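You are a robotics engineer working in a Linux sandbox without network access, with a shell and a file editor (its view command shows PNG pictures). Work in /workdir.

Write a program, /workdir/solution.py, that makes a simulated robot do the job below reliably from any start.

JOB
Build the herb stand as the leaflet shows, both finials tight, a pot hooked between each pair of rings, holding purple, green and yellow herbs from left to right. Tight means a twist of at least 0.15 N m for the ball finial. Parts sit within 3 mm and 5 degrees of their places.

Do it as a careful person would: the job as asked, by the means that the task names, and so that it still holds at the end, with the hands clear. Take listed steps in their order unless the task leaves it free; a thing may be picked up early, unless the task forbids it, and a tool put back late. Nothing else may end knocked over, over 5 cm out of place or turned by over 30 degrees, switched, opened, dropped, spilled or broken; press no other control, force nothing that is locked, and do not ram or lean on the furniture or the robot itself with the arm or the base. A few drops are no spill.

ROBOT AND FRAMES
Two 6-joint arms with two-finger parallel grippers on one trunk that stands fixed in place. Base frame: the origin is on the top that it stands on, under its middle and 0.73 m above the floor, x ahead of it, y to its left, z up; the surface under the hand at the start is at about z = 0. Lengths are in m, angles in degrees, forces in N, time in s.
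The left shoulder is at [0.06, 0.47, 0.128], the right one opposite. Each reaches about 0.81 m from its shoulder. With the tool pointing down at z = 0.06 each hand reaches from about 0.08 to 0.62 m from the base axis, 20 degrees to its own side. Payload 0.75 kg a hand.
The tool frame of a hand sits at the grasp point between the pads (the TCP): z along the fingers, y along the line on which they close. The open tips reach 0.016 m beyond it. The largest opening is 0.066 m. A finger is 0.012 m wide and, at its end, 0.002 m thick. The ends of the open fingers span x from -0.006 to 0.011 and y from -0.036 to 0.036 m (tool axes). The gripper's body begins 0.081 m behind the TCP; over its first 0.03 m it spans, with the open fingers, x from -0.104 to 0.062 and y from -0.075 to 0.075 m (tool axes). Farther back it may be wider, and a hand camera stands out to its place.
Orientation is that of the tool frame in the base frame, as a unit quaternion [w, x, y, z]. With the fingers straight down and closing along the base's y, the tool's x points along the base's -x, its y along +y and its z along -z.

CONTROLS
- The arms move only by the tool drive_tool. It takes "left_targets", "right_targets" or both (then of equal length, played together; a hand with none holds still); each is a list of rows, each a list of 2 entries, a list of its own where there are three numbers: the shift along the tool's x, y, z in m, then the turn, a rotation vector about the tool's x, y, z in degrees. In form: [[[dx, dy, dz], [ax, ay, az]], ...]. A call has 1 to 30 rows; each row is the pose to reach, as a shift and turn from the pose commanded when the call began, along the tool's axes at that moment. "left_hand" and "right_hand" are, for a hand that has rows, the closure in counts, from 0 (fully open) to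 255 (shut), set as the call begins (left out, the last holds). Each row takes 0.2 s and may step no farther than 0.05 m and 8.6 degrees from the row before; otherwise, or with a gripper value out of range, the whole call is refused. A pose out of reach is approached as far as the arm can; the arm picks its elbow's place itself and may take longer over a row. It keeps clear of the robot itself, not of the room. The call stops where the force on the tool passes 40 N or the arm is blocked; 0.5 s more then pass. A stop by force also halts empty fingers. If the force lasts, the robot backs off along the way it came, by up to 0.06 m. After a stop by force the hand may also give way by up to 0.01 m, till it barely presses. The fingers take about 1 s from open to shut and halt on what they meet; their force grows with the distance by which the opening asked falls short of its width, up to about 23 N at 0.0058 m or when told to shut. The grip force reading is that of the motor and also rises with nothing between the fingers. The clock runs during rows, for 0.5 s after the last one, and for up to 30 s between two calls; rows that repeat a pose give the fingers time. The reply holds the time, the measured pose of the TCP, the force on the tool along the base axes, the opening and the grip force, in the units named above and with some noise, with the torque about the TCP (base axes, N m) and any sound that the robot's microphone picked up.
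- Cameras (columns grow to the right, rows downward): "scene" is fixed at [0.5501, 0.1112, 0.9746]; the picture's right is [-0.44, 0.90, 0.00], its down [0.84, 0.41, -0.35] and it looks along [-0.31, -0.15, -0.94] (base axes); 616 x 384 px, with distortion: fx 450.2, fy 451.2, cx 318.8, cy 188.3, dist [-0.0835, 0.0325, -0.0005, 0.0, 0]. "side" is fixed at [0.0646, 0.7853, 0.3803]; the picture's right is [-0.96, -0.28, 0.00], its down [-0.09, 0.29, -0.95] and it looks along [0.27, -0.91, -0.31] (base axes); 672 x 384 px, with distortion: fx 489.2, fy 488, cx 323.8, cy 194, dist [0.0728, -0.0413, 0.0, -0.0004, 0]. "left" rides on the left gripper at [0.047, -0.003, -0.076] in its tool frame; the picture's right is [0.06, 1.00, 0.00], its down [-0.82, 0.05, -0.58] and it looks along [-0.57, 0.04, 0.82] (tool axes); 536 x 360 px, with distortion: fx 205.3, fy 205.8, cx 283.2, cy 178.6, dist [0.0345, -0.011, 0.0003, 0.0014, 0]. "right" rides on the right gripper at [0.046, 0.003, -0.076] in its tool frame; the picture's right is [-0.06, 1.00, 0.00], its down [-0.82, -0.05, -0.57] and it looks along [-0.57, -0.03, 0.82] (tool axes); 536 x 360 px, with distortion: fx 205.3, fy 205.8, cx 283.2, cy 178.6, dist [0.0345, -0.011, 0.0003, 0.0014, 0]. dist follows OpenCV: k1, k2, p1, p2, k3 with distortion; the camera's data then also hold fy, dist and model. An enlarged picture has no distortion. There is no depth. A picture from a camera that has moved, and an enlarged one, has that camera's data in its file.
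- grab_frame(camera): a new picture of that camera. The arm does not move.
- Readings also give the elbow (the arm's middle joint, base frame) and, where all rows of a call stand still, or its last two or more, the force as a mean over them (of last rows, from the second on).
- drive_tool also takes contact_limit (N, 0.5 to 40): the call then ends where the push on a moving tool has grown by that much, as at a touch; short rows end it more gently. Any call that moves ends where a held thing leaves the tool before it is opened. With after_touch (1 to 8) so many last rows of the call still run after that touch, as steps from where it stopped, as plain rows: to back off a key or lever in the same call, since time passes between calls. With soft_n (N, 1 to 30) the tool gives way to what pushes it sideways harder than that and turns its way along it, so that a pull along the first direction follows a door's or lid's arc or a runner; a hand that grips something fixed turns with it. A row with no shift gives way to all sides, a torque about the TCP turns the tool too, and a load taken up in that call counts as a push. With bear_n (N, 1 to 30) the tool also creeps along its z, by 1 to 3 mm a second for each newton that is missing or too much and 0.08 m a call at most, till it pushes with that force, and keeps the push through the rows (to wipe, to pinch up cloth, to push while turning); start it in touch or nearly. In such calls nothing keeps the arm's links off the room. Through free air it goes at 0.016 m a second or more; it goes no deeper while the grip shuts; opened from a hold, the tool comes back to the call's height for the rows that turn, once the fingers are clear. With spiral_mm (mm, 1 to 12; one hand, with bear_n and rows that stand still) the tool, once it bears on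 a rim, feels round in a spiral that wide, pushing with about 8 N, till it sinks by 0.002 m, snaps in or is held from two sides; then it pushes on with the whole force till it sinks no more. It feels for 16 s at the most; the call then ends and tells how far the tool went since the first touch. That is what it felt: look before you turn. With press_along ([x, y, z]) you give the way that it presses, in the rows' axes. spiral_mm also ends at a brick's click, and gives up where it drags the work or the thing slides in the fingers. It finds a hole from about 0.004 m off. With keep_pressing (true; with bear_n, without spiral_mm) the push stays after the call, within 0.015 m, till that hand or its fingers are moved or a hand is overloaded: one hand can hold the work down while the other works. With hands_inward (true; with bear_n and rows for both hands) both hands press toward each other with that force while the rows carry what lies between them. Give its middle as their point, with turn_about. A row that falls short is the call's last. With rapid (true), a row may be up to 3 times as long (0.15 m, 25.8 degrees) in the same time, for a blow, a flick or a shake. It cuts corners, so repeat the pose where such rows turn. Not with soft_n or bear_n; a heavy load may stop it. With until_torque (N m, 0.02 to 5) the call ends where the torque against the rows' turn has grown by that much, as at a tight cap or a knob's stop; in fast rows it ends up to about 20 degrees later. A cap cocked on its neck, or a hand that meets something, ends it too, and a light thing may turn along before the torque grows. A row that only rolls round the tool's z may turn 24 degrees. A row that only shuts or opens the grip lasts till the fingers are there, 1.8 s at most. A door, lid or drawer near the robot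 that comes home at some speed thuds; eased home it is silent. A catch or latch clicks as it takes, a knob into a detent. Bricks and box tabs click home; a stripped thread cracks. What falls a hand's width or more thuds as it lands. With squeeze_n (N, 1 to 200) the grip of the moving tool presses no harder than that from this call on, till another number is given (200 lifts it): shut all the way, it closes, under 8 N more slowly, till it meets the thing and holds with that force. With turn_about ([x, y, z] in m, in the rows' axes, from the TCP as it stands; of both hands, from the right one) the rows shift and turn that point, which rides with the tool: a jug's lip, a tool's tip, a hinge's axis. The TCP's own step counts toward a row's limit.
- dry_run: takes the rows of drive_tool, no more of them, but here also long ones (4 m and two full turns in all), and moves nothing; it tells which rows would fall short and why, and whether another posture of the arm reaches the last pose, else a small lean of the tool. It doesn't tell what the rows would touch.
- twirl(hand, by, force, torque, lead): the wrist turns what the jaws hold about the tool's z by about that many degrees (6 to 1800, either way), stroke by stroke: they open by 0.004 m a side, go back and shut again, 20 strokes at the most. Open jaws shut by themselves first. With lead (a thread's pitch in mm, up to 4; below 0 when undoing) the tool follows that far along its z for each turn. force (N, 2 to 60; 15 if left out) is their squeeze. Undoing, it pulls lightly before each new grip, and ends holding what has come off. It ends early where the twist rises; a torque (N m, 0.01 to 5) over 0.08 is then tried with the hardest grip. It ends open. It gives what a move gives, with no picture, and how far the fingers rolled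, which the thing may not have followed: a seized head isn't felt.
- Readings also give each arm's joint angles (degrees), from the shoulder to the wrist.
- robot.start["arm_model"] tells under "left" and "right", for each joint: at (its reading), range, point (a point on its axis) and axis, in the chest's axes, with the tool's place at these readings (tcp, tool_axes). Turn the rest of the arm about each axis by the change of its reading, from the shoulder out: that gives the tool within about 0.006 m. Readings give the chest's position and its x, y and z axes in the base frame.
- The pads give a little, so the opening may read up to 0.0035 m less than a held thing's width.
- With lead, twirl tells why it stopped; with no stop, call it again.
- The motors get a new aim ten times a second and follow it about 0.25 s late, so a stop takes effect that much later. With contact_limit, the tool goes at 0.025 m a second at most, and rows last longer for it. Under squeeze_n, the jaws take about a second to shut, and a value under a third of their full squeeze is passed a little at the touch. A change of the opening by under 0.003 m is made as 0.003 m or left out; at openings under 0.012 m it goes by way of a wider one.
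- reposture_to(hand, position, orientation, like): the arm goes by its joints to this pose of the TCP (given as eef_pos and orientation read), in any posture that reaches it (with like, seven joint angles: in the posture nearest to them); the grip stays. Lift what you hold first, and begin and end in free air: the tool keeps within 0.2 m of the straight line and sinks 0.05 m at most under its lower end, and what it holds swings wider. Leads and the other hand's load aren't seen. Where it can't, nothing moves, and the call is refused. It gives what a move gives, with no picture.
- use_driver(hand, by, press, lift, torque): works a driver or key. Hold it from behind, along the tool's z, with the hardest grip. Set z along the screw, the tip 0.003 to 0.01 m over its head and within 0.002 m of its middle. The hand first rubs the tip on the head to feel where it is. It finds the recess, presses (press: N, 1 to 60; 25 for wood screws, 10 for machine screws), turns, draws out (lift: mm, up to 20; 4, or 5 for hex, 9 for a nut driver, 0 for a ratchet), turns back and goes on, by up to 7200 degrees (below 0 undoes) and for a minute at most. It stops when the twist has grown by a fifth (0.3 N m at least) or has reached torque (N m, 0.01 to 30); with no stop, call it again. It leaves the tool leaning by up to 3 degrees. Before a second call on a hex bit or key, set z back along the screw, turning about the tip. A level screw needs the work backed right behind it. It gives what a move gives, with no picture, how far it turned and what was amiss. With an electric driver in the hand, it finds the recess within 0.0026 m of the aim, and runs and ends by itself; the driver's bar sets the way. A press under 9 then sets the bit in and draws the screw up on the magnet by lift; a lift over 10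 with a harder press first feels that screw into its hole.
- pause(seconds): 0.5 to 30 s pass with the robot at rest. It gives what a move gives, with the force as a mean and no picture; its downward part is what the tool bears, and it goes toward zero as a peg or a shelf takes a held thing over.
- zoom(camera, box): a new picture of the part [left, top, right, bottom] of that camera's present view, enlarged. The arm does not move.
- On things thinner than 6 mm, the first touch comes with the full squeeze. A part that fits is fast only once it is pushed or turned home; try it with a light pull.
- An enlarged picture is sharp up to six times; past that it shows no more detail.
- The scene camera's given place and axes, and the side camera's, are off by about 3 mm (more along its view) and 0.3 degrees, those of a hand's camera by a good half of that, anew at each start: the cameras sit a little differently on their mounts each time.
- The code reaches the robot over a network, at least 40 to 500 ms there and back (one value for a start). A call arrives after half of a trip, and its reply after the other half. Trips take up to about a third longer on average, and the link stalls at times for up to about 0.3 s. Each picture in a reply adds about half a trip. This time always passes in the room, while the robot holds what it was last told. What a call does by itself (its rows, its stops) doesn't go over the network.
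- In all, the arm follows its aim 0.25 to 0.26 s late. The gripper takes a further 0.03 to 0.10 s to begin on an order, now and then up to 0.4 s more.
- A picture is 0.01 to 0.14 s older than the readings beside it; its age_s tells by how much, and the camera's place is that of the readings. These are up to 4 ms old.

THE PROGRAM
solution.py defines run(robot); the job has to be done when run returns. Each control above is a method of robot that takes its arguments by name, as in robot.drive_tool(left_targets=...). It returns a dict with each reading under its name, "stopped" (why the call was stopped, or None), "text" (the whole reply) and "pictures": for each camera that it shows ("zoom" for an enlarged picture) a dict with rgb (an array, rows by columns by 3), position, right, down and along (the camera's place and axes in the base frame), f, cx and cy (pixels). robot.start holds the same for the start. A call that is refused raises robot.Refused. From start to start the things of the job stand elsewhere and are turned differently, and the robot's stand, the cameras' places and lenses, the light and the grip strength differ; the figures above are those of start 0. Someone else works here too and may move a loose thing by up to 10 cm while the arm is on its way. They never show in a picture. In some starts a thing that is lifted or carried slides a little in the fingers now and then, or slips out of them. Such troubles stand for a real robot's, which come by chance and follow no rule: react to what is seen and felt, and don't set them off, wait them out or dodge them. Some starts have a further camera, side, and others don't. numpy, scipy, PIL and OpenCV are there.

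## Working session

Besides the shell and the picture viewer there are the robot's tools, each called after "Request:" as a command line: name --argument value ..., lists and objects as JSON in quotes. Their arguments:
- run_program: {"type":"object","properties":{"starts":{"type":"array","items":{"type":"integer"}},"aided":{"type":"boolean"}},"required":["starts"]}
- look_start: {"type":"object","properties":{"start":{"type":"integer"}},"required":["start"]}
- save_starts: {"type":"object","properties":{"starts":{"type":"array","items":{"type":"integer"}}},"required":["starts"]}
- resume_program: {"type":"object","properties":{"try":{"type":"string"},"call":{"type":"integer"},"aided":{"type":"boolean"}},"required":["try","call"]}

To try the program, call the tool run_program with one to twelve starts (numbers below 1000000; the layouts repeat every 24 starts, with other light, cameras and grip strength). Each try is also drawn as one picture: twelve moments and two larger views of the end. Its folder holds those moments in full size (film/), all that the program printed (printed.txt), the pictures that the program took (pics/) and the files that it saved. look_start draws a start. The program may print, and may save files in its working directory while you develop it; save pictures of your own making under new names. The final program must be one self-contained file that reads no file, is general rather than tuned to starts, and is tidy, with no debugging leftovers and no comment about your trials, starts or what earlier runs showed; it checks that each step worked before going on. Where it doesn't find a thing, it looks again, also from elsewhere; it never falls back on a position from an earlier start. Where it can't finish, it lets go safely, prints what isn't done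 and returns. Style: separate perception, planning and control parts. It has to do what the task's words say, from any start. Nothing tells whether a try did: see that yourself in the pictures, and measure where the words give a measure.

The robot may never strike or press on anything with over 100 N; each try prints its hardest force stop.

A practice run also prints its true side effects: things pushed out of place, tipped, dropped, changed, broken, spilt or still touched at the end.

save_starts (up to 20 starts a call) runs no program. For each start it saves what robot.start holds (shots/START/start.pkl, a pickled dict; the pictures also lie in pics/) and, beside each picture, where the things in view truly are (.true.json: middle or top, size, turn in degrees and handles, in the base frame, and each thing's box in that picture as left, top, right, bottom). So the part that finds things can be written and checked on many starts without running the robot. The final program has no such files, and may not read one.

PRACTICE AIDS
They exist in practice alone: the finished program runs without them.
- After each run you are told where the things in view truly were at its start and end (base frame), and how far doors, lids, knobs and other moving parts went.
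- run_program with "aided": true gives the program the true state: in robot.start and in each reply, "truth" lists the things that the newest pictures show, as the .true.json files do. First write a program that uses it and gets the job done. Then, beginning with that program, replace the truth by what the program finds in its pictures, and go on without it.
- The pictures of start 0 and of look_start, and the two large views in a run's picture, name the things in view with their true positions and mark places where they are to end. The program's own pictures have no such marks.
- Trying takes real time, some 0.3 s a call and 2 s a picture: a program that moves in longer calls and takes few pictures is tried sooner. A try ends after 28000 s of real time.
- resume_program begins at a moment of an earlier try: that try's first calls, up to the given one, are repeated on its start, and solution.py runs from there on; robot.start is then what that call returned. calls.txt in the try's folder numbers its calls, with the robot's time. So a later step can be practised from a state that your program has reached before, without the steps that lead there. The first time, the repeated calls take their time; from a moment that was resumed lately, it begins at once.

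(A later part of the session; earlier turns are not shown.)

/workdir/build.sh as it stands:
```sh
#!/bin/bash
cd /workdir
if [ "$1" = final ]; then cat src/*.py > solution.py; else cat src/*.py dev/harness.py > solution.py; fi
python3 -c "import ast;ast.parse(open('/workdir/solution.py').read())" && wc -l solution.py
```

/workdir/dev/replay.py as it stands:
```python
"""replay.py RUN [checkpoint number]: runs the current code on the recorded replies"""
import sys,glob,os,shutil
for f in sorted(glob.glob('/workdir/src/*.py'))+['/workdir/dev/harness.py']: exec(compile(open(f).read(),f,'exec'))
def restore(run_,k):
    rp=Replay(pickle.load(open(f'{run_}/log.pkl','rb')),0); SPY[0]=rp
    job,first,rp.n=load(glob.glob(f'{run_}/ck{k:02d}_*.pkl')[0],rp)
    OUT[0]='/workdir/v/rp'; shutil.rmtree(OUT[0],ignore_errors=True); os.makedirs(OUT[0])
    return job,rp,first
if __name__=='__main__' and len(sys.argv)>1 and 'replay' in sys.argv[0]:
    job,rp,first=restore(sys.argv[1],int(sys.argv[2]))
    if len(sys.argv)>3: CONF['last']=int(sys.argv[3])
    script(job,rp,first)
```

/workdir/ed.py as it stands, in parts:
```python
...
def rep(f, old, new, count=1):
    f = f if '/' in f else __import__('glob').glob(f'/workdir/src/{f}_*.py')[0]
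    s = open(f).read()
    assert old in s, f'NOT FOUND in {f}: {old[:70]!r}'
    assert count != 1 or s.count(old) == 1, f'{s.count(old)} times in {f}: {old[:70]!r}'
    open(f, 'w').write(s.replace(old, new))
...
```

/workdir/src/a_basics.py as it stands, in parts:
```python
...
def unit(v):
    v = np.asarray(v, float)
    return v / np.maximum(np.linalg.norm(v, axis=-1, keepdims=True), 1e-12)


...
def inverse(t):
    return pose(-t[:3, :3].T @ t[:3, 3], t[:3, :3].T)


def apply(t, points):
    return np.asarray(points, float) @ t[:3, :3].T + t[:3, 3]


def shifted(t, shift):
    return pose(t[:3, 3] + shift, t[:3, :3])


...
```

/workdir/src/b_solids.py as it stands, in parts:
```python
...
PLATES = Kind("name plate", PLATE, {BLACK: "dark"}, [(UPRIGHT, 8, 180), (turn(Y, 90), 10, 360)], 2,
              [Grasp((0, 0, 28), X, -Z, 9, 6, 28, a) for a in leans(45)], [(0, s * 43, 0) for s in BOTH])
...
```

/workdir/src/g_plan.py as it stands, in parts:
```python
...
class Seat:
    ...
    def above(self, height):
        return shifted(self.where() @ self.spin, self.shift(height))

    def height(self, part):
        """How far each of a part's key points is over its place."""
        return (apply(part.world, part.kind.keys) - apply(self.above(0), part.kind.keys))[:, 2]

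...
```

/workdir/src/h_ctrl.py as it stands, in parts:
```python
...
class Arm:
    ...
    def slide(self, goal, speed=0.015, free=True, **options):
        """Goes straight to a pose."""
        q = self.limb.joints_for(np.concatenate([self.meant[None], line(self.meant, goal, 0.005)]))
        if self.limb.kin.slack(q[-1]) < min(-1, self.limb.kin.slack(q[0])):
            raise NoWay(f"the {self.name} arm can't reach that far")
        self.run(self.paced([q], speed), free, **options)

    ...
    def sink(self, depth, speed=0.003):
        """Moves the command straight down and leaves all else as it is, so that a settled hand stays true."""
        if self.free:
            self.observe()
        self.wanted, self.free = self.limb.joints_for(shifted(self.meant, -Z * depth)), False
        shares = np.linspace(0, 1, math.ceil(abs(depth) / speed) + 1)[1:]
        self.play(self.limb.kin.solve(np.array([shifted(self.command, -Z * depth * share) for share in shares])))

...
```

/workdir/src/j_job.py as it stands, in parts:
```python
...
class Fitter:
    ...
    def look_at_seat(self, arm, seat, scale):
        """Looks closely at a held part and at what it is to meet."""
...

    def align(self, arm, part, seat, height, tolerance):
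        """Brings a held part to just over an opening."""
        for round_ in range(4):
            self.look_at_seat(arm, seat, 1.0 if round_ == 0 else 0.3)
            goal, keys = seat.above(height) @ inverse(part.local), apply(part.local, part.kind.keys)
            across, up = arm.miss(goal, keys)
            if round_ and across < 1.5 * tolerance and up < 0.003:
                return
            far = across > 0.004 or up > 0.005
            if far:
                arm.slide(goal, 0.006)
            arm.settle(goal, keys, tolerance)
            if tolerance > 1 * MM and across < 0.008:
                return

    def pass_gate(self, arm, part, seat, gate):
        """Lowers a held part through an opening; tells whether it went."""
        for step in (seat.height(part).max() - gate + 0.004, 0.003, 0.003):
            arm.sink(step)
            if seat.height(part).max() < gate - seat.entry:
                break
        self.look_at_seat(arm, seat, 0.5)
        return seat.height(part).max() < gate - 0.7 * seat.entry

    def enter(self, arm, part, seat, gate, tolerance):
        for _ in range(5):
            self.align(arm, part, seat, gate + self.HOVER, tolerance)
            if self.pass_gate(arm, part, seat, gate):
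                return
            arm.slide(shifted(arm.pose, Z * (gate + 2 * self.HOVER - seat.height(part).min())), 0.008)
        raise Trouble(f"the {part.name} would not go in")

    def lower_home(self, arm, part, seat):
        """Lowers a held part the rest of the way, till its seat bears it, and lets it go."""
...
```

View /workdir/v/m.png

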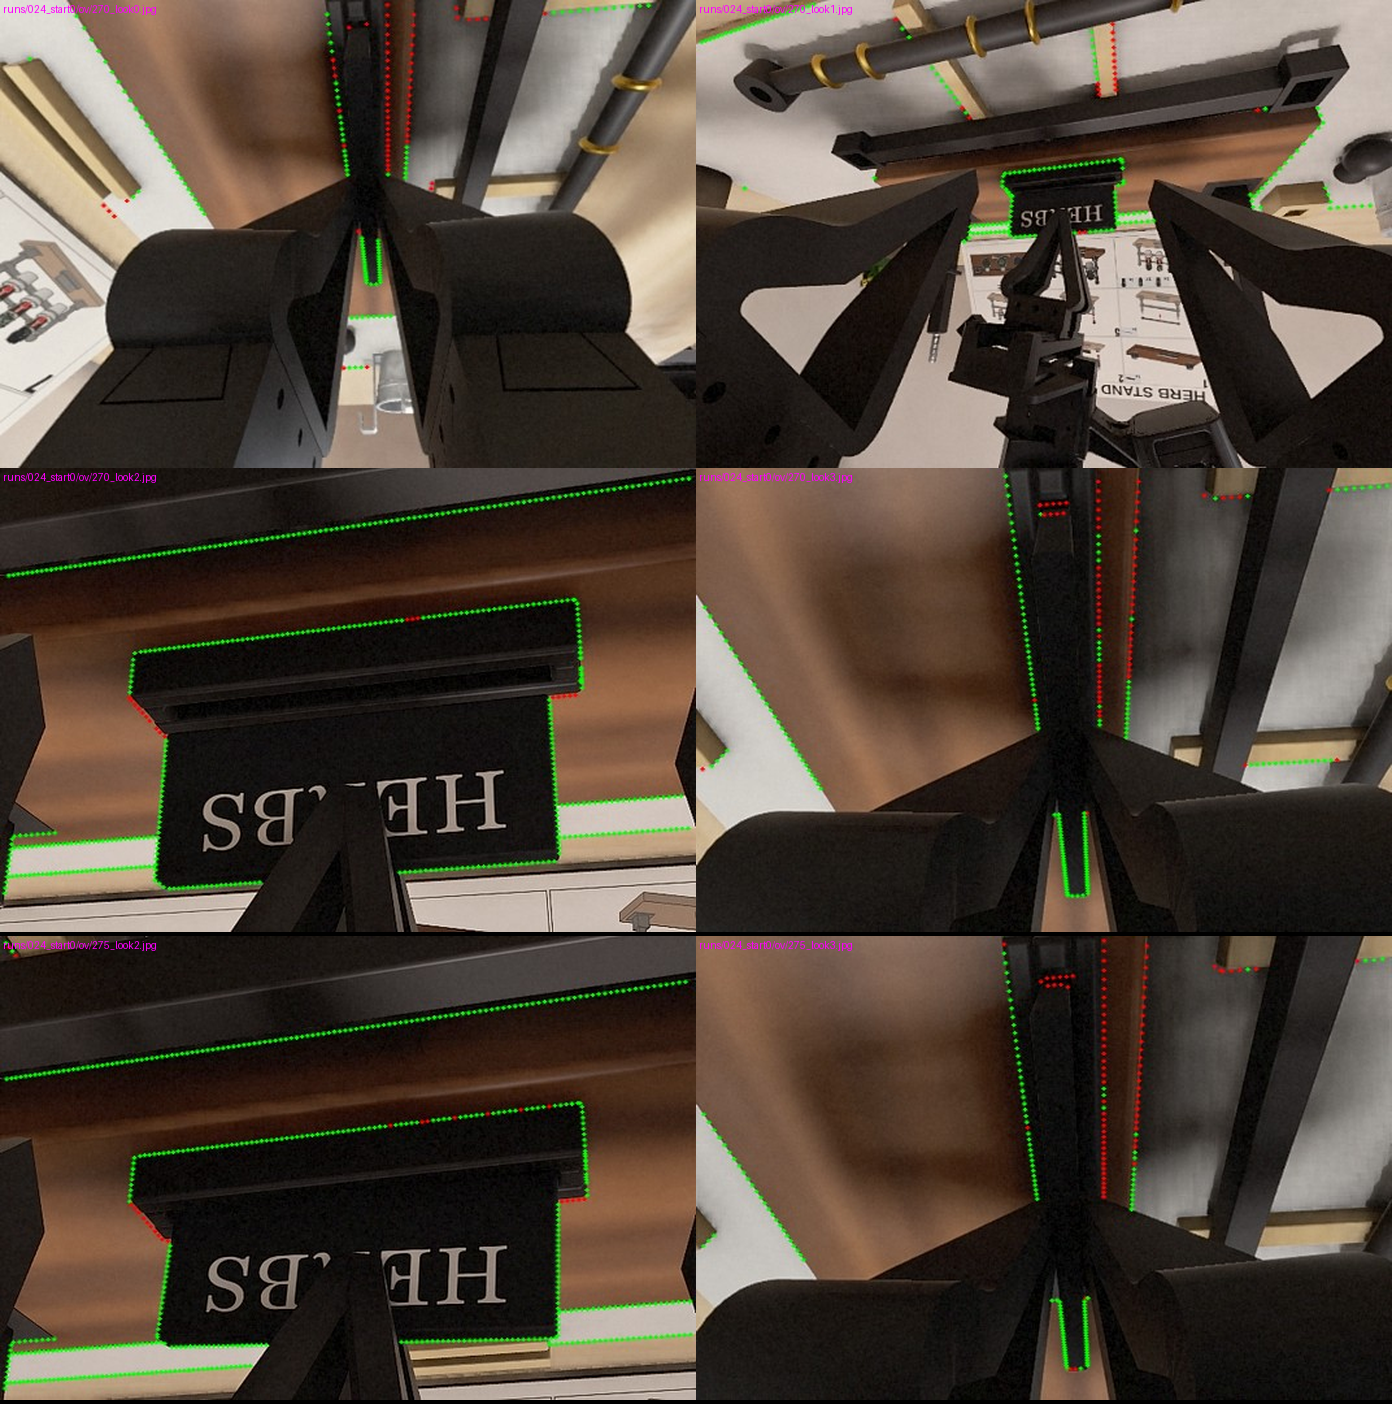

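```bash
cd /workdir; cat ed.py; cat src/f_eyes.py
```

```text
"""dev helper: rep(file, old, new) with a check"""
def rep(f, old, new, count=1):
    f = f if '/' in f else __import__('glob').glob(f'/workdir/src/{f}_*.py')[0]
    s = open(f).read()
    assert old in s, f'NOT FOUND in {f}: {old[:70]!r}'
    assert count != 1 or s.count(old) == 1, f'{s.count(old)} times in {f}: {old[:70]!r}'
    open(f, 'w').write(s.replace(old, new))
def between(f, a, b, new):
    f = f if '/' in f else __import__('glob').glob(f'/workdir/src/{f}_*.py')[0]
    s = open(f).read(); i = s.index(a); j = len(s) if b is None else s.index(b, i + 1)
    open(f, 'w').write(s[:i] + new + s[j:])

def hue_maps(view, bodies):
    """How well each pixel goes with each hue, leaving out what known things cover."""
    columns, rows = view.size.astype(int)
    grid = np.stack(np.meshgrid(np.arange(1, columns, 3), np.arange(1, rows, 3)), -1)
    tone = cast(view.camera.world[:3, 3], view.ray(grid).reshape(-1, 3), bodies)[1].reshape(grid.shape[:2])
    coarse = view.sample(grid)
    paper = coarse[tone == WHITE] if np.sum(tone == WHITE) > 60 else coarse.reshape(-1, 3)
    paper = paper[paper.min(1) >= np.percentile(paper.min(1), 50 if np.sum(tone == WHITE) > 60 else 90)]
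    colour = (view.smooth + 4) / (np.median(paper, 0) + 4).astype(np.float32)
    r, g, b = np.moveaxis(np.log(colour), -1, 0)
    light = colour.max(-1)

    def above(value, low, high):
        return np.clip((value - low) / (high - low), 0, 1)

    maps = {"purple": above(b - g, 0.15, 0.35), "yellow": above(g - b, 0.6, 0.8) * above(g - r, -0.3, -0.2) * above(light, 0.4, 0.6),
            "green": above(g - r, 0.0, 0.15) * above(g - b, 0.15, 0.35), "dark": above(light, 0.6, 0.42),
            "brown": above(r - g, 0.15, 0.25) * above(light, 0.25, 0.35) * above(light, 1.0, 0.85), "brass": above(r - b, 0.5, 0.8),
            "grey": above(np.abs(r - b), 0.3, 0.2) * above(light, 0.85, 0.55) * above(light, 0.1, 0.2)}
    maps["leaf"] = np.maximum.reduce([maps["purple"], maps["yellow"], maps["green"]])
    maps["leaf"] = np.maximum(cv2.dilate(maps["leaf"], np.ones((2, 2), np.uint8)), 0.4 * maps["dark"])
    bare = np.isin(tone, (WHITE, PINE, BROWN)).astype(np.uint8)
    bare = cv2.resize(bare, None, fx=3, fy=3, interpolation=cv2.INTER_NEAREST)
    bare = np.pad(bare, ((0, 2), (0, 2)), "edge")[:rows, :columns]
    return {hue: (image * bare).astype(np.float32) for hue, image in maps.items()}


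def stencil(view, kind, placed):
    """Masks of a kind's hues and of a halo round them, and where its middle lies in them."""
    pixels, depth = view.project(apply(placed, np.vstack([kind.shape.points, kind.shape.middle])))
    halo = max(2, int(round(0.005 * view.f[0] / depth[-1])))
    corner = np.round(pixels[-1] - pixels.min(0)).astype(int) + halo + 1
    pixels = pixels - pixels[-1] + corner
    label = np.zeros(np.ceil(pixels.max(0)[::-1]).astype(int) + halo + 2, np.uint8)
    first = np.cumsum([0] + [len(s.points) for s in kind.shape.solids])
    for k in np.argsort([-depth[a:b].mean() for a, b in zip(first, first[1:])]):
        hull = cv2.convexHull(np.round(pixels[first[k]:first[k + 1]] * 8).astype(np.int32))
        cv2.fillConvexPoly(label, hull, int(kind.shape.tones[k]) + 1, shift=3)
    masks = {hue: np.isin(label, [t + 1 for t, h in kind.hues.items() if h == hue]) for hue in set(kind.hues.values())}
    inner = np.logical_or.reduce(list(masks.values()))
    ring = (cv2.dilate(inner.astype(np.uint8), np.ones((2 * halo + 1,) * 2, np.uint8)) > 0) & ~inner
    return masks, ring, corner


def sweep(view, kind, maps, floor, near, radius):
    """Poses, best first, at which a kind's silhouette covers its hues and is ringed by others."""
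    eye, found = view.camera.world[:3, 3], []
    tile, pad = int(min(view.f[0] * 0.16, view.size[0] / 2)), int(view.size.max())
    hues = sorted(set(kind.hues.values()))
    maps = {hue: np.pad(maps[hue], (pad, pad + tile)) for hue in hues}
    any_hue = np.maximum.reduce(list(maps.values()))

    def land(pixel, rest):
        ray, height = view.ray(pixel), apply(rest, kind.shape.middle)[2]
        spot = eye + ray * (height - eye[2]) / min(ray[2], -1e-3)
        return eye + ray * (height + floor(spot, kind) - eye[2]) / min(ray[2], -1e-3)

    def put(rest, yaw, spot):
        turned = pose(rotation=turn(Z, yaw)) @ rest
        return shifted(turned, spot - apply(turned, kind.shape.middle))

    for left, top in itertools.product(range(0, int(view.size[0]), tile), range(0, int(view.size[1]), tile)):
        if any_hue[pad + top:pad + top + tile, pad + left:pad + left + tile].sum() < 8:
            continue
        for rest, headings in zip(kind.rests, kind.headings):
            spot = land((left + tile / 2, top + tile / 2), rest)
            away = np.linalg.norm(spot - eye)
            if np.linalg.norm((spot - near)[:2]) > radius + 0.15 * away or spot[2] > eye[2] - 0.2 * away or away < 0.1:
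                continue
            for yaw in headings:
                masks, ring, corner = stencil(view, kind, put(rest, yaw, spot))
                if max(ring.shape) > pad:
                    continue
                x, y = pad + left - corner[0], pad + top - corner[1]
                window = np.s_[y:y + tile + ring.shape[0] - 1, x:x + tile + ring.shape[1] - 1]
                total = sum(mask.sum() for mask in masks.values())
                score = sum(cv2.matchTemplate(maps[hue][window], np.float32(mask / total), cv2.TM_CCORR) for hue, mask in masks.items())
                score = score - 0.8 * cv2.matchTemplate(any_hue[window], np.float32(ring / ring.sum()), cv2.TM_CCORR)
                for _ in range(2):
                    _, best, _, at = cv2.minMaxLoc(score)
                    cv2.circle(score, at, min(ring.shape) // 2, 0, -1)
                    if best > 0.2:
                        found.append((best, rest, yaw, (left + at[0], top + at[1])))
    kept = []
    for best, rest, yaw, pixel in sorted(found, key=lambda f: -f[0])[:400]:
        spot = land(pixel, rest)
        on_table = np.all(spot[:2] > TABLE.low[:2]) and np.all(spot[:2] < TABLE.high[:2])
        rivals = [k for k in kept if np.linalg.norm((k[2] - spot)[:2]) < 0.03]
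        if on_table and np.linalg.norm((spot - near)[:2]) < radius and len(rivals) < 4:
            if not any(k[3] is rest and abs(wrap(k[4] - yaw)) < 25 for k in rivals):
                kept.append((best, put(rest, yaw, spot), spot, rest, yaw))
    return [k[:2] for k in kept]


def recognise(views, kind, guesses, bodies):
    """Fits a kind from each guessed pose; gives the best part and how well it fits, from 0 to 1."""
    best, best_merit, best_share = None, -np.inf, 0.0
    for guess in guesses:
        part = Part(kind, guess)
        part.doubt_on_floor(4, 3 if kind in RAILS else 12, rocking=2)
        fit = Fit(views, bodies + [part], [part], [part]).search(draws=600).refine((5, 3, 2))
        if fit.expected.get(part, 0) >= 15 and fit.merit(part) > best_merit:
            best, best_merit, best_share = part, fit.merit(part), fit.share()
    if kind is POTS and best is not None and len(guesses) < 6:
        return recognise(views, kind, [best.local @ pose(rotation=turn(Z, a)) for a in range(0, 360, 20)], bodies)
    return best, best_share


def bloom(view, maps, part):
    """The shares of purple and of yellow in a herb's foliage."""
    pixels = view.project(apply(part.world, lathe([(8, 90), (14, 80), (14, 70), (4, 96)]) * MM))[0]
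    return {hue: float(view.sample(pixels, maps[hue]).mean()) for hue in ("purple", "yellow")}


def has_rings(view, maps, rail):
    """Whether brass shows on a rail's bar at most of the places where the round rail has its rings."""
    bar = np.array([[(0, s * y + d, 3) for d in np.arange(-4, 4.1, 0.5)] for s in BOTH for y in RINGS]) * MM
    return np.sum(view.sample(view.project(apply(rail.world, bar))[0], maps["brass"]).max(1) > 0.5) >= 4


class Eyes:
    """Takes pictures and keeps the world's model in step with them."""

    SURE = 0.6

    def __init__(self, robot, world):
        self.robot, self.world, self.whole = robot, world, {}
        for name, picture in robot.start["pictures"].items():
            camera = world.limbs[name].camera if name in HANDS else Node(camera_pose(picture), spread(3.5, 0.35))
            self.whole[name] = View(picture, camera)

    def shoot(self, camera, around=None):
        """A new view from a camera, enlarged round some points if they are given."""
        whole = self.whole[camera]
        if around is None:
            picture = self.robot.grab_frame(camera=camera)["pictures"][camera]
        else:
            pixels = np.clip(whole.project(around)[0], 0, whole.size)
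            size = whole.size * np.clip(np.max((np.ptp(pixels, axis=0) + 14) / whole.size), 1 / 6, 0.9)
            corner = np.clip((pixels.min(0) + pixels.max(0) - size) / 2, 0, whole.size - size)
            picture = self.robot.zoom(camera=camera, box=np.round(np.r_[corner, corner + size]).astype(int).tolist())["pictures"]["zoom"]
        if camera in HANDS:
            self.world.limbs[camera].note_camera(camera_pose(picture))
        return View(picture, whole.camera)

    def faces(self, camera, point):
        """Whether a point lies well within a camera's picture."""
        pixel, depth = self.whole[camera].project(point)
        return depth > 0.03 and self.whole[camera].inside(pixel, 8)

    def find_mounts(self):
        """Finds where each hand's camera really sits, from the fingers in its first picture."""
        for hand, limb in self.world.limbs.items():
            fit = Fit([self.whole[hand]], list(limb.fingers.values()), [limb.camera]).search().refine()
            if fit.share() < 0.5:
                fit.undo()

    def find_board(self, camera):
        """Looks for the foot on its board, and makes the board the anchor."""
        world, view = self.world, self.shoot(camera)
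        bodies = world.bodies()
        mover = world.limbs[camera].hand if camera in HANDS else view.camera
        best, best_share = None, self.SURE
        for _, guess in sweep(view, FOOT_KIND, hue_maps(view, bodies), world.floor, X * 0.3, 0.3)[:4]:
            board = Node(pose(guess[:3, 3] * [1, 1, 0], turn(Z, wrap(heading(guess[:3, 0]), 180))), spread((9, 9, 0), (0, 0, 3)), shape=BOARD)
            foot = Node(np.eye(4), spread((2, 2, 0), (0, 0, 0.5)), board, FOOT)
            fit = Fit([view], bodies + [board, foot], [board, mover], [board, foot]).search().search(0.3).refine()
            if fit.share() > best_share:
                best, best_share = (board, foot, mover.local), fit.share()
            mover.local = fit.start[1]
        if best:
            world.board, world.foot = best[:2]
            if camera not in HANDS:
                mover.local, mover.cov = best[2], spread(1.0, 0.08)
        return best is not None

    def find_leaflet(self, views):
        world, best, best_merit = self.world, None, 20
        for x, y in itertools.product((0.24, 0.28), np.arange(-0.15, 0.16, 0.05)):
            leaflet = Node(world.board.world @ pose((x, y, 0)), spread((15, 25, 0), (0, 0.5, 3)), shape=LEAFLET)
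            fit = Fit(views, world.bodies() + [leaflet], [leaflet], [leaflet]).search(draws=600).refine((5, 3, 2))
            if fit.merit(leaflet) > best_merit:
                best, best_merit = leaflet, fit.merit(leaflet)
        world.leaflet = best
        return best is not None

    def orient(self, views, mover):
        """Moves a hand or a fixed camera till the board and the foot lie right in its views."""
        world = self.world
        marks, start, rng = [world.board, world.foot], mover.local, np.random.default_rng(0)
        best, best_matched, best_share = start, 0, 0.0
        for attempt in range(10):
            mover.local = start
            fit = Fit(views, world.bodies(), [mover], marks)
            mover.local = nudge(start, rng.multivariate_normal(np.zeros(6), mover.cov) * min(attempt, 1.5))
            fit.search(1.0 if attempt < 3 else 2.0).refine((6, 4, 3))
            if sum(fit.matched.values()) > best_matched:
                best, best_matched, best_share = mover.local, sum(fit.matched.values()), fit.share()
            if best_share > 0.72 or sum(fit.expected.values()) < 30:
                break
        found = best_share > 0.45 and best_matched >= 25
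        mover.local = best if found else start
        return found

    def look(self, hands, focus=(), close_ups=()):
        """Looks with the hands' cameras, and enlarged round points with any camera.

        Corrects the hands, the cameras and the parts in focus, and gives the parts that were seen.
        """
        world = self.world
        limbs = [world.limbs[hand] for hand in hands]
        views = [self.shoot(hand) for hand in hands] + [self.shoot(camera, points) for camera, points in close_ups]
        cameras = list({self.whole[camera].camera for camera, _ in close_ups if camera not in HANDS})
        before = {node: node.local for node in [limb.hand for limb in limbs] + list(focus)}
        for limb, view in zip(limbs, views):
            self.orient([view], limb.hand)
        seen = [part for part in focus if self.follow(views, part)]
        free = [limb.hand for limb in limbs] + seen
        world.foot.cov = spread((0.3, 0.3, 0), (0, 0, 0.05))
        fit = Fit(views, world.bodies(), free + cameras + [world.foot], [world.board, world.foot] + seen)
        fit.start[:len(free)] = [before[node] for node in free]
        fit.refine((4, 3, 2))
        for limb in limbs:
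            limb.learn(limb.hand.local, fit.cov_of(limb.hand))
        for part in seen:
            part.cov = fit.cov_of(part)
        for camera in cameras:
            camera.cov = fit.cov_of(camera) + spread(0.1, 0.005)
        return seen

    def follow(self, views, part):
        """Fits a part near where it is thought to be; leaves it as it was if it isn't there."""
        start = part.local
        for width in (1.0, 2.5):
            fit = Fit(views, self.world.bodies(), [part], [part]).search(width).refine((6, 4, 3))
            if fit.share() > self.SURE and fit.matched[part] >= 12:
                return True
            part.local = start
        return False

    def presence(self, camera, part):
        """The share of a part's outline that an enlarged picture shows where it should be; None if it is hidden."""
        view = self.shoot(camera, part.corners())
        fit = Fit([view], self.world.bodies([part]) + [part], [part], [part]).search(draws=300).refine((5, 3, 2))
        fit.undo()
        return fit.share() if fit.expected.get(part, 0) >= 30 else None

    def follow_foot(self, camera):
        """Finds the foot anew if it has been pushed over the board."""
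        world, foot = self.world, self.world.foot
        view = self.shoot(camera, apply(foot.world, FOOT.points * 1.3))
        foot.cov = spread((4, 4, 0), (0, 0, 1.5))
        fit = Fit([view], world.bodies(), [foot, view.camera], [world.board, foot]).search().refine()
        found = foot.local
        fit.undo()
        distance, angle = apart(foot.local, found)
        if fit.share([foot]) > self.SURE and (distance > 0.002 or angle > 0.7):
            foot.local = found

    def spot(self, camera, view, kind, count, near, radius):
        """Finds up to so many more parts of a kind in a view, each checked in an enlarged picture."""
        world, found, tries = self.world, [], 0
        guesses = [guess for _, guess in sweep(view, kind, hue_maps(view, world.bodies()), world.floor, near, radius)]
        while guesses and len(found) < count and tries < count + 5:
            middle, tries = apply(guesses[0], kind.shape.middle), tries + 1
            here = [np.linalg.norm((apply(g, kind.shape.middle) - middle)[:2]) < 0.025 for g in guesses]
            rivals, guesses = list(itertools.compress(guesses, here))[:2], [g for g, h in zip(guesses, here) if not h]
            points = apply(rivals[0], kind.shape.points)
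            close = self.shoot(camera, np.concatenate([points, middle + np.kron([[1], [-1]], np.eye(3)) * 0.05]))
            maps = hue_maps(close, world.bodies())
            rivals += [g for _, g in sweep(close, kind, maps, world.floor, middle, 0.02 if kind in RAILS else 0.035)[:3]]
            part, share = recognise([close], kind, rivals, world.bodies())
            if share > self.SURE and (kind not in RAILS or has_rings(close, maps, part) == (kind is ROUND_RAILS)):
                part.bloom = bloom(close, maps, part) if kind is HERBS else None
                world.parts.append(part)
                found.append(part)
                guesses = [g for g in guesses if clearance(apply(g, kind.shape.middle)[None], 0.0, [part]) > 0.012]
        return found
```

```bash
cd /workdir; cat src/e_fit.py
```

```text
# ======================================================================================
# Perception: pictures, and fitting the outlines of known shapes to them
# ======================================================================================

TONE_COLOURS = np.array([[32, 30, 30], [140, 82, 55], [185, 182, 180], [200, 165, 112], [140, 138, 140], [175, 125, 45],
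                         [190, 190, 192], [110, 110, 112], [70, 52, 40], [70, 75, 50], [190, 187, 185],
                         [150, 140, 135], [0, 0, 0]], float)
EDGE_NOISE = 0.7
ROUGHNESS = np.where(np.arange(UNKNOWN + 1) == LEAF, 2.0, 0.1) * MM


def contrast_tables():
    """For each tone against each other: the step in log colour, its direction, and whether it may go either way."""
    step = np.log(TONE_COLOURS[None] + 14) - np.log(TONE_COLOURS[:, None] + 14)
    size, way, either = np.linalg.norm(step, axis=2), unit(step), np.zeros(step.shape[:2], bool)
    for bright, other in itertools.product((STEEL, RIM), (WHITE, STEEL, HOLLOW, PAPER, PALE)):
        if (bright, other) != (RIM, HOLLOW):
            for pair in ((bright, other), (other, bright)):
                either[pair], size[pair], way[pair] = True, 0.6, unit([1, 1, 1])
    size[UNKNOWN] = size[:, UNKNOWN] = size[[BROWN, WHITE, PINE, BRASS], PALE] = size[STEEL, STEEL] = 0
    size[PAPER, [PALE, WHITE]] = 0
    size[np.ix_([BLACK, CLAY, LEAF], [BLACK, CLAY, LEAF])] = 0
    return size, way, either


CONTRAST, CONTRAST_WAY, EITHER_WAY = contrast_tables()


class View:
    """A picture together with the node of the camera that took it."""

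    def __init__(self, picture, camera):
        self.rgb = np.asarray(picture["rgb"], np.float32)
        self.camera = camera
        self.f = np.array([picture["f"], picture.get("fy", picture["f"])], float)
        self.centre = np.array([picture["cx"], picture["cy"]], float)
        self.dist = np.array(picture.get("dist", np.zeros(5)), float)
        self.size = np.array(self.rgb.shape[1::-1], float)
        self.smooth = cv2.GaussianBlur(self.rgb, (0, 0), 0.6)

    def project(self, points):
        """Pixels of points in the world, and their depths."""
        p = apply(inverse(self.camera.world), points)
        depth = p[..., 2]
        xy = np.clip(p[..., :2] / np.maximum(depth, 1e-4)[..., None], -1.9, 1.9)
        x, y = xy[..., 0], xy[..., 1]
        k1, k2, p1, p2, k3 = self.dist
        r2 = np.minimum(x * x + y * y, 3.2)
        gain = 1 + r2 * (k1 + r2 * (k2 + r2 * k3))
        bent = np.stack([x * gain + 2 * p1 * x * y + p2 * (r2 + 2 * x * x),
                         y * gain + p1 * (r2 + 2 * y * y) + 2 * p2 * x * y], -1)
        return bent * self.f + self.centre, depth

    def inside(self, pixels, margin=0.0):
        return np.all((pixels >= margin) & (pixels <= self.size - 1 - margin), axis=-1)

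    def ray(self, pixel):
        """The direction in the world in which a pixel looks."""
        k = np.array([[self.f[0], 0, self.centre[0]], [0, self.f[1], self.centre[1]], [0, 0, 1]])
        xy = cv2.undistortPoints(np.array(pixel, float).reshape(-1, 1, 2), k, self.dist)[:, 0]
        rays = unit(np.c_[xy, np.ones(len(xy))]) @ self.camera.world[:3, :3].T
        return rays.reshape(np.shape(pixel)[:-1] + (3,))

    def sample(self, pixels, image=None):
        grid = np.asarray(pixels, np.float32)
        flat = grid.reshape(-1, 2)
        flat = np.concatenate([flat, np.zeros((-len(flat) % 512, 2), np.float32)]).reshape(-1, 512, 2)
        image = self.smooth if image is None else image
        got = cv2.remap(image, flat, None, cv2.INTER_LINEAR, borderMode=cv2.BORDER_REPLICATE)
        return got.reshape((-1,) + image.shape[2:])[:grid.size // 2].reshape(grid.shape[:-1] + image.shape[2:])


class Outline:
    """Points on the outlines that a view should show, with the contrast expected at each."""

    def __init__(self, view, bodies, watched, spacing=4.0, most=260):
        self.view = view
        eye = view.camera.world[:3, 3]
        found = [self._silhouette(body, eye, spacing, most) for body in watched]
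        self.bodies = list(watched)
        self.owner = np.concatenate([np.full(len(f[0]), k) for k, f in enumerate(found)])
        self.points, self.outward, self.tone = (np.concatenate(a) for a in zip(*found))
        world, outward = self._world()
        reach = np.linalg.norm(world - eye, axis=1)
        step = outward * (reach * 1.5 / view.f[0])[:, None]
        n = len(world)
        rays = unit(np.concatenate([world - 0.25 * step, world + step, world + 2.2 * step]) - eye)
        depth, tone = cast(eye, rays, bodies)
        beyond = tone[n:2 * n]
        keep = (depth[:n] > reach - 0.006) & (tone[:n] == self.tone) & (depth[n:2 * n] > reach - 0.004)
        keep &= (beyond == tone[2 * n:]) & (CONTRAST[self.tone, beyond] > 0)
        self.beyond, self.slop = beyond, np.hypot(1, ROUGHNESS[self.tone] * view.f[0] / reach / EDGE_NOISE)
        self._select(keep)

    def _select(self, keep):
        for name in ("owner", "points", "outward", "tone", "beyond", "slop"):
            setattr(self, name, getattr(self, name)[keep])

    def _silhouette(self, body, eye, spacing, most):
        shape, world = body.shape, body.world
        o = apply(inverse(world), eye)
        front = shape.planes[:, :3] @ o + shape.planes[:, 3] > 0
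        edges = np.flatnonzero((front[shape.edge_faces[:, 0]] != front[shape.edge_faces[:, 1]]) & shape.edge_shown)
        a, b = shape.edge_ends[edges, 0], shape.edge_ends[edges, 1]
        near = np.maximum(np.minimum(np.linalg.norm(a - o, axis=1), np.linalg.norm(b - o, axis=1)), 0.05)
        near = np.minimum(near, np.maximum(np.linalg.norm((a + b) / 2 - o, axis=1), 0.05))
        count = np.linalg.norm(np.cross(b - a, unit((a + b) / 2 - o)), axis=1) / near * self.view.f[0] / spacing
        total = np.concatenate([[0], np.cumsum(np.minimum(count, 600))])
        marks = np.arange(0.5, total[-1])
        k = np.searchsorted(total, marks) - 1
        share = (marks - total[k]) / (total[k + 1] - total[k])
        points = a[k] + (b - a)[k] * share[:, None]
        pixels, depth = self.view.project(apply(world, points))
        seen = np.flatnonzero((depth > 0.02) & self.view.inside(pixels, 3))
        seen = seen[np.linspace(0, len(seen) - 1, min(len(seen), most * shape.richness)).astype(int)]
        k, points = k[seen], points[seen]
        solid = shape.edge_solid[edges[k]]
        outward = unit(np.cross(a[k] - o, b[k] - o))
        outward *= np.sign(np.sum(outward * (points - shape.centres[solid]), 1))[:, None]
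        return points, outward, shape.tones[solid]

    def _world(self):
        points, outward = np.zeros_like(self.points), np.zeros_like(self.points)
        for k, body in enumerate(self.bodies):
            mine, world = self.owner == k, body.world
            points[mine] = apply(world, self.points[mine])
            outward[mine] = self.outward[mine] @ world[:3, :3].T
        return points, outward

    def linearise(self, free):
        """Pixels, normals, and how each point moves along its normal with each free node's twist.

        A normal is one pixel long, or longer where the outline is rough.
        """
        world, outward = self._world()
        pixels, depth = self.view.project(world)
        eps = 1e-5
        flow = np.stack([(self.view.project(world + eps * axis)[0] - pixels) / eps for axis in np.eye(3)], -1)
        along = np.cross(outward, world - self.view.camera.world[:3, 3])
        tangent = unit(np.einsum("nij,nj->ni", flow, along))
        normal = np.c_[tangent[:, 1], -tangent[:, 0]]
        normal *= np.sign(np.einsum("ni,nij,nj->n", normal, flow, outward))[:, None]
        gain = np.einsum("ni,nij->nj", normal, flow)
        jacobian = np.zeros((len(world), 6 * len(free)))
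        carriers = self.view.camera.chain()
        for k, node in enumerate(free):
            moves = np.array([float(node in b.chain()) for b in self.bodies]) - float(node in carriers)
            t = node.world
            block = np.c_[gain @ t[:3, :3], np.cross(world - t[:3, 3], gain) @ t[:3, :3]]
            jacobian[:, 6 * k:6 * k + 6] = block * moves[self.owner][:, None]
        return pixels, normal * self.slop[:, None], jacobian / self.slop[:, None]

    def profiles(self, pixels, normal, reach):
        """Along each normal, in halves of its length: the slope of the colour, and how like an outline it is."""
        offsets = np.arange(-2 * reach - 2, 2 * reach + 3) * 0.5
        spots = pixels[:, None] + normal[:, None] * offsets[None, :, None]
        side = np.c_[normal[:, 1], -normal[:, 0]][:, None] * 0.8
        colour = (self.view.sample(spots + side) + self.view.sample(spots - side)) / 2
        way = CONTRAST_WAY[self.tone, self.beyond]
        slope = np.einsum("nkc,nc->nk", colour[:, 3:-1] - colour[:, 1:-3], way)
        logs = np.log(colour + 14)
        jump = np.einsum("nkc,nc->nk", logs[:, 4:] - logs[:, :-4], way)
        either = EITHER_WAY[self.tone, self.beyond]
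        slope[either], jump[either] = np.abs(slope[either]), np.abs(jump[either])
        like = np.clip(jump / (0.36 * CONTRAST[self.tone, self.beyond])[:, None], 0, 1.0)
        return slope, like * self.view.inside(spots[:, 2:-2], 1)


class Fit:
    """Adjusts the free nodes until the watched shapes' outlines lie on the edges in the views."""

    def __init__(self, views, bodies, free, watched=None):
        self.views, self.bodies, self.free = views, bodies, free
        self.watched = [b for b in (bodies if watched is None else watched) if b.shape.edge_shown.any()]
        self.start = [n.local.copy() for n in free]
        self.prior = np.zeros((6 * len(free),) * 2)
        for k, node in enumerate(free):
            self.prior[6 * k:6 * k + 6, 6 * k:6 * k + 6] = node.cov + 1e-14 * np.eye(6)
        self.cov = self.prior
        self.matched, self.expected = {}, {}

    def _offset(self):
        return np.concatenate([twist_to(s, n.local) for s, n in zip(self.start, self.free)])

    def _move(self, step):
        for k, node in enumerate(self.free):
            node.local = nudge(node.local, step[6 * k:6 * k + 6])

    def _outlines(self, spacing):
        outlines = [Outline(v, self.bodies, self.watched, spacing) for v in self.views]
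        return [o for o in outlines if len(o.points)]

    def search(self, width=1.0, reach=36, draws=1500):
        """A coarse random search within the prior, for a start that is many pixels off."""
        rng = np.random.default_rng(0)
        jacobians, likes = [], []
        for outline in self._outlines(7.0):
            pixels, normal, jacobian = outline.linearise(self.free)
            jacobians.append(jacobian)
            likes.append(outline.profiles(pixels, normal, reach)[1])
        if not jacobians:
            return self
        jacobian, like = np.concatenate(jacobians).astype(np.float32), np.concatenate(likes).astype(np.float32)
        rows = np.arange(len(like))[None] * like.shape[1]
        offset, precision = self._offset(), np.linalg.inv(self.prior)
        mean, cov = np.zeros(len(offset)), self.prior * width ** 2
        for _ in range(7):
            blur = np.clip(0.3 * math.sqrt(np.median(np.sum(jacobian @ cov * jacobian, 1))), 0.7, 6)
            wide = cv2.dilate(like, np.ones((1, 2 * int(blur) + 1), np.uint8))
            wide = cv2.GaussianBlur(wide, (int(12 * blur) | 1, 1), 2 * blur)
            steps = mean + rng.standard_normal((draws, len(mean))) @ np.linalg.cholesky(cov + 1e-14 * np.eye(len(mean))).T
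            steps[0] = mean
            index = np.clip(2 * (steps.astype(np.float32) @ jacobian.T + reach) + 0.5, 0, like.shape[1] - 1).astype(int)
            total = steps + offset
            score = wide.ravel()[rows + index].sum(1) - 0.7 * np.sum(total @ precision * total, 1)
            elite = steps[np.argsort(-score)[:draws // 30]]
            mean, cov = elite.mean(0), 1.5 * np.cov(elite.T) + 0.02 * cov
        self._move(mean)
        return self

    def refine(self, reaches=(6, 4, 3, 2)):
        precision = np.linalg.inv(self.prior)
        for round_, reach in enumerate(reaches):
            if round_ != len(reaches) - 1 or round_ == 0:
                outlines = self._outlines(4.0)
            if not outlines:
                return self
            parts = [self._measure(o, reach) for o in outlines]
            jacobian, miss, trust = (np.concatenate(a) for a in zip(*parts))
            offset = self._offset()
            step = np.zeros(len(offset))
            for limit in np.geomspace(reach + 1, max(0.45 * reach, 1.2), 5):
                left = miss - jacobian @ step
                weight = trust * np.clip(1 - (left / limit) ** 2, 0, 1) ** 2 / EDGE_NOISE ** 2
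                information = jacobian.T @ (jacobian * weight[:, None]) + precision
                step = np.linalg.solve(information, jacobian.T @ (weight * miss) - precision @ offset)
            self._move(step)
        self.cov = np.linalg.inv(information)
        self.left, self.trust, self.outlines = miss - jacobian @ step, trust, outlines
        good = (trust > 0.25) & (np.abs(self.left) < 1.2)
        owner = np.concatenate([o.owner for o in outlines])
        self.expected = {b: int(np.sum(owner == k)) for k, b in enumerate(self.watched)}
        self.matched = {b: int(np.sum(good[owner == k])) for k, b in enumerate(self.watched)}
        return self

    def _measure(self, outline, reach):
        pixels, normal, jacobian = outline.linearise(self.free)
        slope, like = outline.profiles(pixels, normal, reach + 1)
        offsets = np.arange(-2 * reach - 2, 2 * reach + 3) * 0.5
        peak = np.zeros(slope.shape, bool)
        peak[:, 1:-1] = (slope[:, 1:-1] >= slope[:, :-2]) & (slope[:, 1:-1] > slope[:, 2:])
        merit = peak * like * np.sqrt(np.maximum(slope, 0)) * np.exp(-0.5 * (offsets / (reach + 1)) ** 2)
        k = np.clip(merit.argmax(1), 1, len(offsets) - 2)
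        n = np.arange(len(k))
        before, at, after = slope[n, k - 1], slope[n, k], slope[n, k + 1]
        fine = np.clip(0.5 * (before - after) / np.minimum(before - 2 * at + after, -1e-6), -1, 1)
        return jacobian, offsets[k] + 0.5 * fine, like[n, k] * (merit[n, k] > 0)

    def share(self, bodies=None):
        """The part of the expected outline that was found."""
        bodies = self.watched if bodies is None else bodies
        expected = sum(self.expected.get(b, 0) for b in bodies)
        return sum(self.matched.get(b, 0) for b in bodies) / max(expected, 1)

    def merit(self, body):
        """Outline points found, less a part of those that were missed."""
        return 1.7 * self.matched.get(body, 0) - 0.7 * self.expected.get(body, 0)

    def cov_of(self, node):
        k = 6 * self.free.index(node)
        return self.cov[k:k + 6, k:k + 6]

    def undo(self):
        for node, start in zip(self.free, self.start):
            node.local = start.copy()
```

```bash
cd /workdir; python3 - <<'E'
from ed import *
rep('j','''    def align(self, arm, part, seat, height, tolerance):
        """Brings a held part to just over an opening."""''','''    def align(self, arm, part, seat, height, tolerance, aside):
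        """Brings a held part to just over an opening, or a little aside of that."""''')
rep('j','''goal, keys = seat.above(height) @ inverse(part.local), apply''','''goal, keys = shifted(seat.above(height), aside) @ inverse(part.local), apply''')
rep('j','''        self.look_at_seat(arm, seat, 0.5)
        return seat.height(part).max() < gate - 0.7 * seat.entry
''','''        self.look_at_seat(arm, seat, 0.5)
        if part.kind is PLATES and seat.height(part).min() < gate - 0.7 * seat.entry < seat.height(part).max():
            self.ease_in(arm, part, seat)
        return seat.height(part).max() < gate - 0.7 * seat.entry

    def ease_in(self, arm, part, seat):
        """Moves a plate that has caught on one end of its slot toward the other end."""
        low, high = apply(part.world, part.kind.keys)[np.argsort(seat.height(part))]
        arm.slide(shifted(arm.meant, 0.002 * unit((low - high) * [1, 1, 0])), 0.001, False)
        arm.sink(0.002)
        self.look_at_seat(arm, seat, 0.5)
''')
rep('j','''        for _ in range(5):
            self.align(arm, part, seat, gate + self.HOVER, tolerance)
''','''        for aside in (0 * X, 0 * X, Y, -Y, X, -X):
            self.align(arm, part, seat, gate + self.HOVER, tolerance, aside * 1.5 * tolerance)
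''')
E
./build.sh; cat dev/smoke.py
```

```text
2279 solution.py
"""smoke.py START [seed]: blind dry run of planning and code paths on a layout built from the truth; ideal arm, stub eyes"""
exec(open('/workdir/dev/replay.py').read().replace("if __name__","if 0 and __name__"))
exec(open('/workdir/dev/script.py').read()); OUT[0]='/tmp'
class Ideal(Spy):
    def __init__(s,start): s.start,s.n,s.t,s.truth,s.Refused,s.log=start,0,0,None,KeyError,[]; s.gap={h:.066 for h in HANDS}; s.width=None; s.T=0; s.strokes=0
    def drive_tool(s,**k):
        s.n+=1; P={}; r={'stopped':None,'text':''}
        for h,a in s.job.arms.items():
            if h+'_targets' in k:
                d,t=k[h+'_targets'][-1]; P[h]=nudge(a.command,np.r_[d,np.array(t)*DEG]); s.t+=.2*len(k[h+'_targets'])+.5
                if h+'_hand' in k: s.gap[h]=s.width if k[h+'_hand']==255 else .066*(1-k[h+'_hand']/255); s.T=0
                if t==[0,0,3] or np.allclose(t,[0,0,3]): s.T+=.06
                if 'until_torque' in k:
                    s.strokes+=1
                    if s.strokes%8==0: r['stopped']='torque'
            p=P.get(h,a.limb.read); x,y,z,w=Rotation.from_matrix(p[:3,:3]).as_quat()
            r.update({h+'_eef_pos':p[:3,3],h+'_orientation':[w,x,y,z],h+'_finger_gap':s.gap[h],h+'_finger_force':0,h+'_ft_force':[0,0,0],h+'_torque':[0,0,s.T]})
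        return r
def build(n,seed=None):
    st=pickle.load(open(f'/workdir/shots/{n}/start.pkl','rb')); rb=Ideal(st); SPY[0]=rb; job=rb.job=Job(rb); w=job.world
    T=json.load(open(f'/workdir/shots/{n}/pics/000_scene.true.json')); T=T if isinstance(T,list) else T['things']
    f=[t for t in T if 'foot' in t['name']][0]; w.board=Node(pose(np.array(f['centre'])*[1,1,0]),shape=BOARD); w.foot=Node(np.eye(4),None,w.board,FOOT)
    l=[t for t in T if t['name']=='leaflet']; w.leaflet=Node(pose(np.array(l[0]['centre'])*[1,1,0],turn(Z,l[0]['yaw']+90)),shape=LEAFLET) if l else None
    rng=np.random.default_rng(seed)
    for key,kind in (('post',POSTS),('plate',PLATES),('square rail',SQUARE_RAILS),('round rail',ROUND_RAILS),('finial',FINIALS),('pot',POTS),('bunch',HERBS)):
        for t in T:
            if key in t['name']:
                R=turn(Z,t['yaw']+90 if seed is None or kind not in (POTS,FINIALS,HERBS) else rng.uniform(0,360))@(kind.rests[1][:3,:3] if t['tilt']>45 else np.eye(3))
                p=Part(kind,pose(np.array(t['centre'])-R@kind.shape.middle,R)); p.colour=t['name'].split()[0] if kind is HERBS else None
                c=p.middle; p.local[2,3]+=w.floor(c,kind)-apply(p.local,kind.shape.points)[:,2].min() if kind in (HERBS,FINIALS,POTS) else 0
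                w.parts.append(p)
    if seed is not None:
        for p in w.parts:
            if p.kind in (POTS,FINIALS,HERBS):
                home=p.local
                for _ in range(30):
                    p.local=shifted(home,np.r_[rng.uniform(-.07,.07,2),0]); sk=apply(p.local,p.kind.skin); p.local[2,3]+=w.floor(p.middle,p.kind)-sk[:,2].min(); sk=apply(p.local,p.kind.skin)
                    if clearance(sk[None],0.,[b for b in w.things([p,w.table,w.board])])[0]>.02 and clearance(sk[None]+Z*.004,0.,[w.board])[0]>.002 and w.floor(p.middle,p.kind)<.01 and abs(p.middle[1])<.5: break
                else: p.local=home
    for a in job.arms.values(): a.FRICTION=np.full(6,1e-6)
    return job,rb
Eyes.look=lambda s,h,f=(),c=(),**k: list(f)
Eyes.follow_foot=lambda s,c: None
Eyes.presence=lambda s,c,p: 1.0
Scout.search=lambda s: None
_p0=Handler.pick
def _pick(s,arm,part,grasp,start): SPY[0].width=grasp.width-.001; return _p0(s,arm,part,grasp,start)
Handler.pick=_pick
def smoke(n,seed=None):
    job,rb=build(n,seed); so=sys.stdout; sys.stdout=io.StringIO(); t=time.time()
    try: script(job,rb,1)
    except Exception: traceback.print_exc(file=sys.stdout)
    txt=sys.stdout.getvalue(); sys.stdout=so
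    keep=[l[:150] for l in dict.fromkeys(txt.split("\n")) if l and (not l.startswith(('   ','===')) or 'watcher False' in l or 'File' in l) and not (l.endswith("'direct')") and not os.environ.get('V')) and l!='UNDONE ()']
    print(f'--- {n} {seed} cpu {time.time()-t:.0f} t {rb.t:.0f}', *keep, sep='\n', flush=True)
if 'smoke' in sys.argv[0]:
    for a in sys.argv[1:]: smoke(*map(int,a.split(':')))
```

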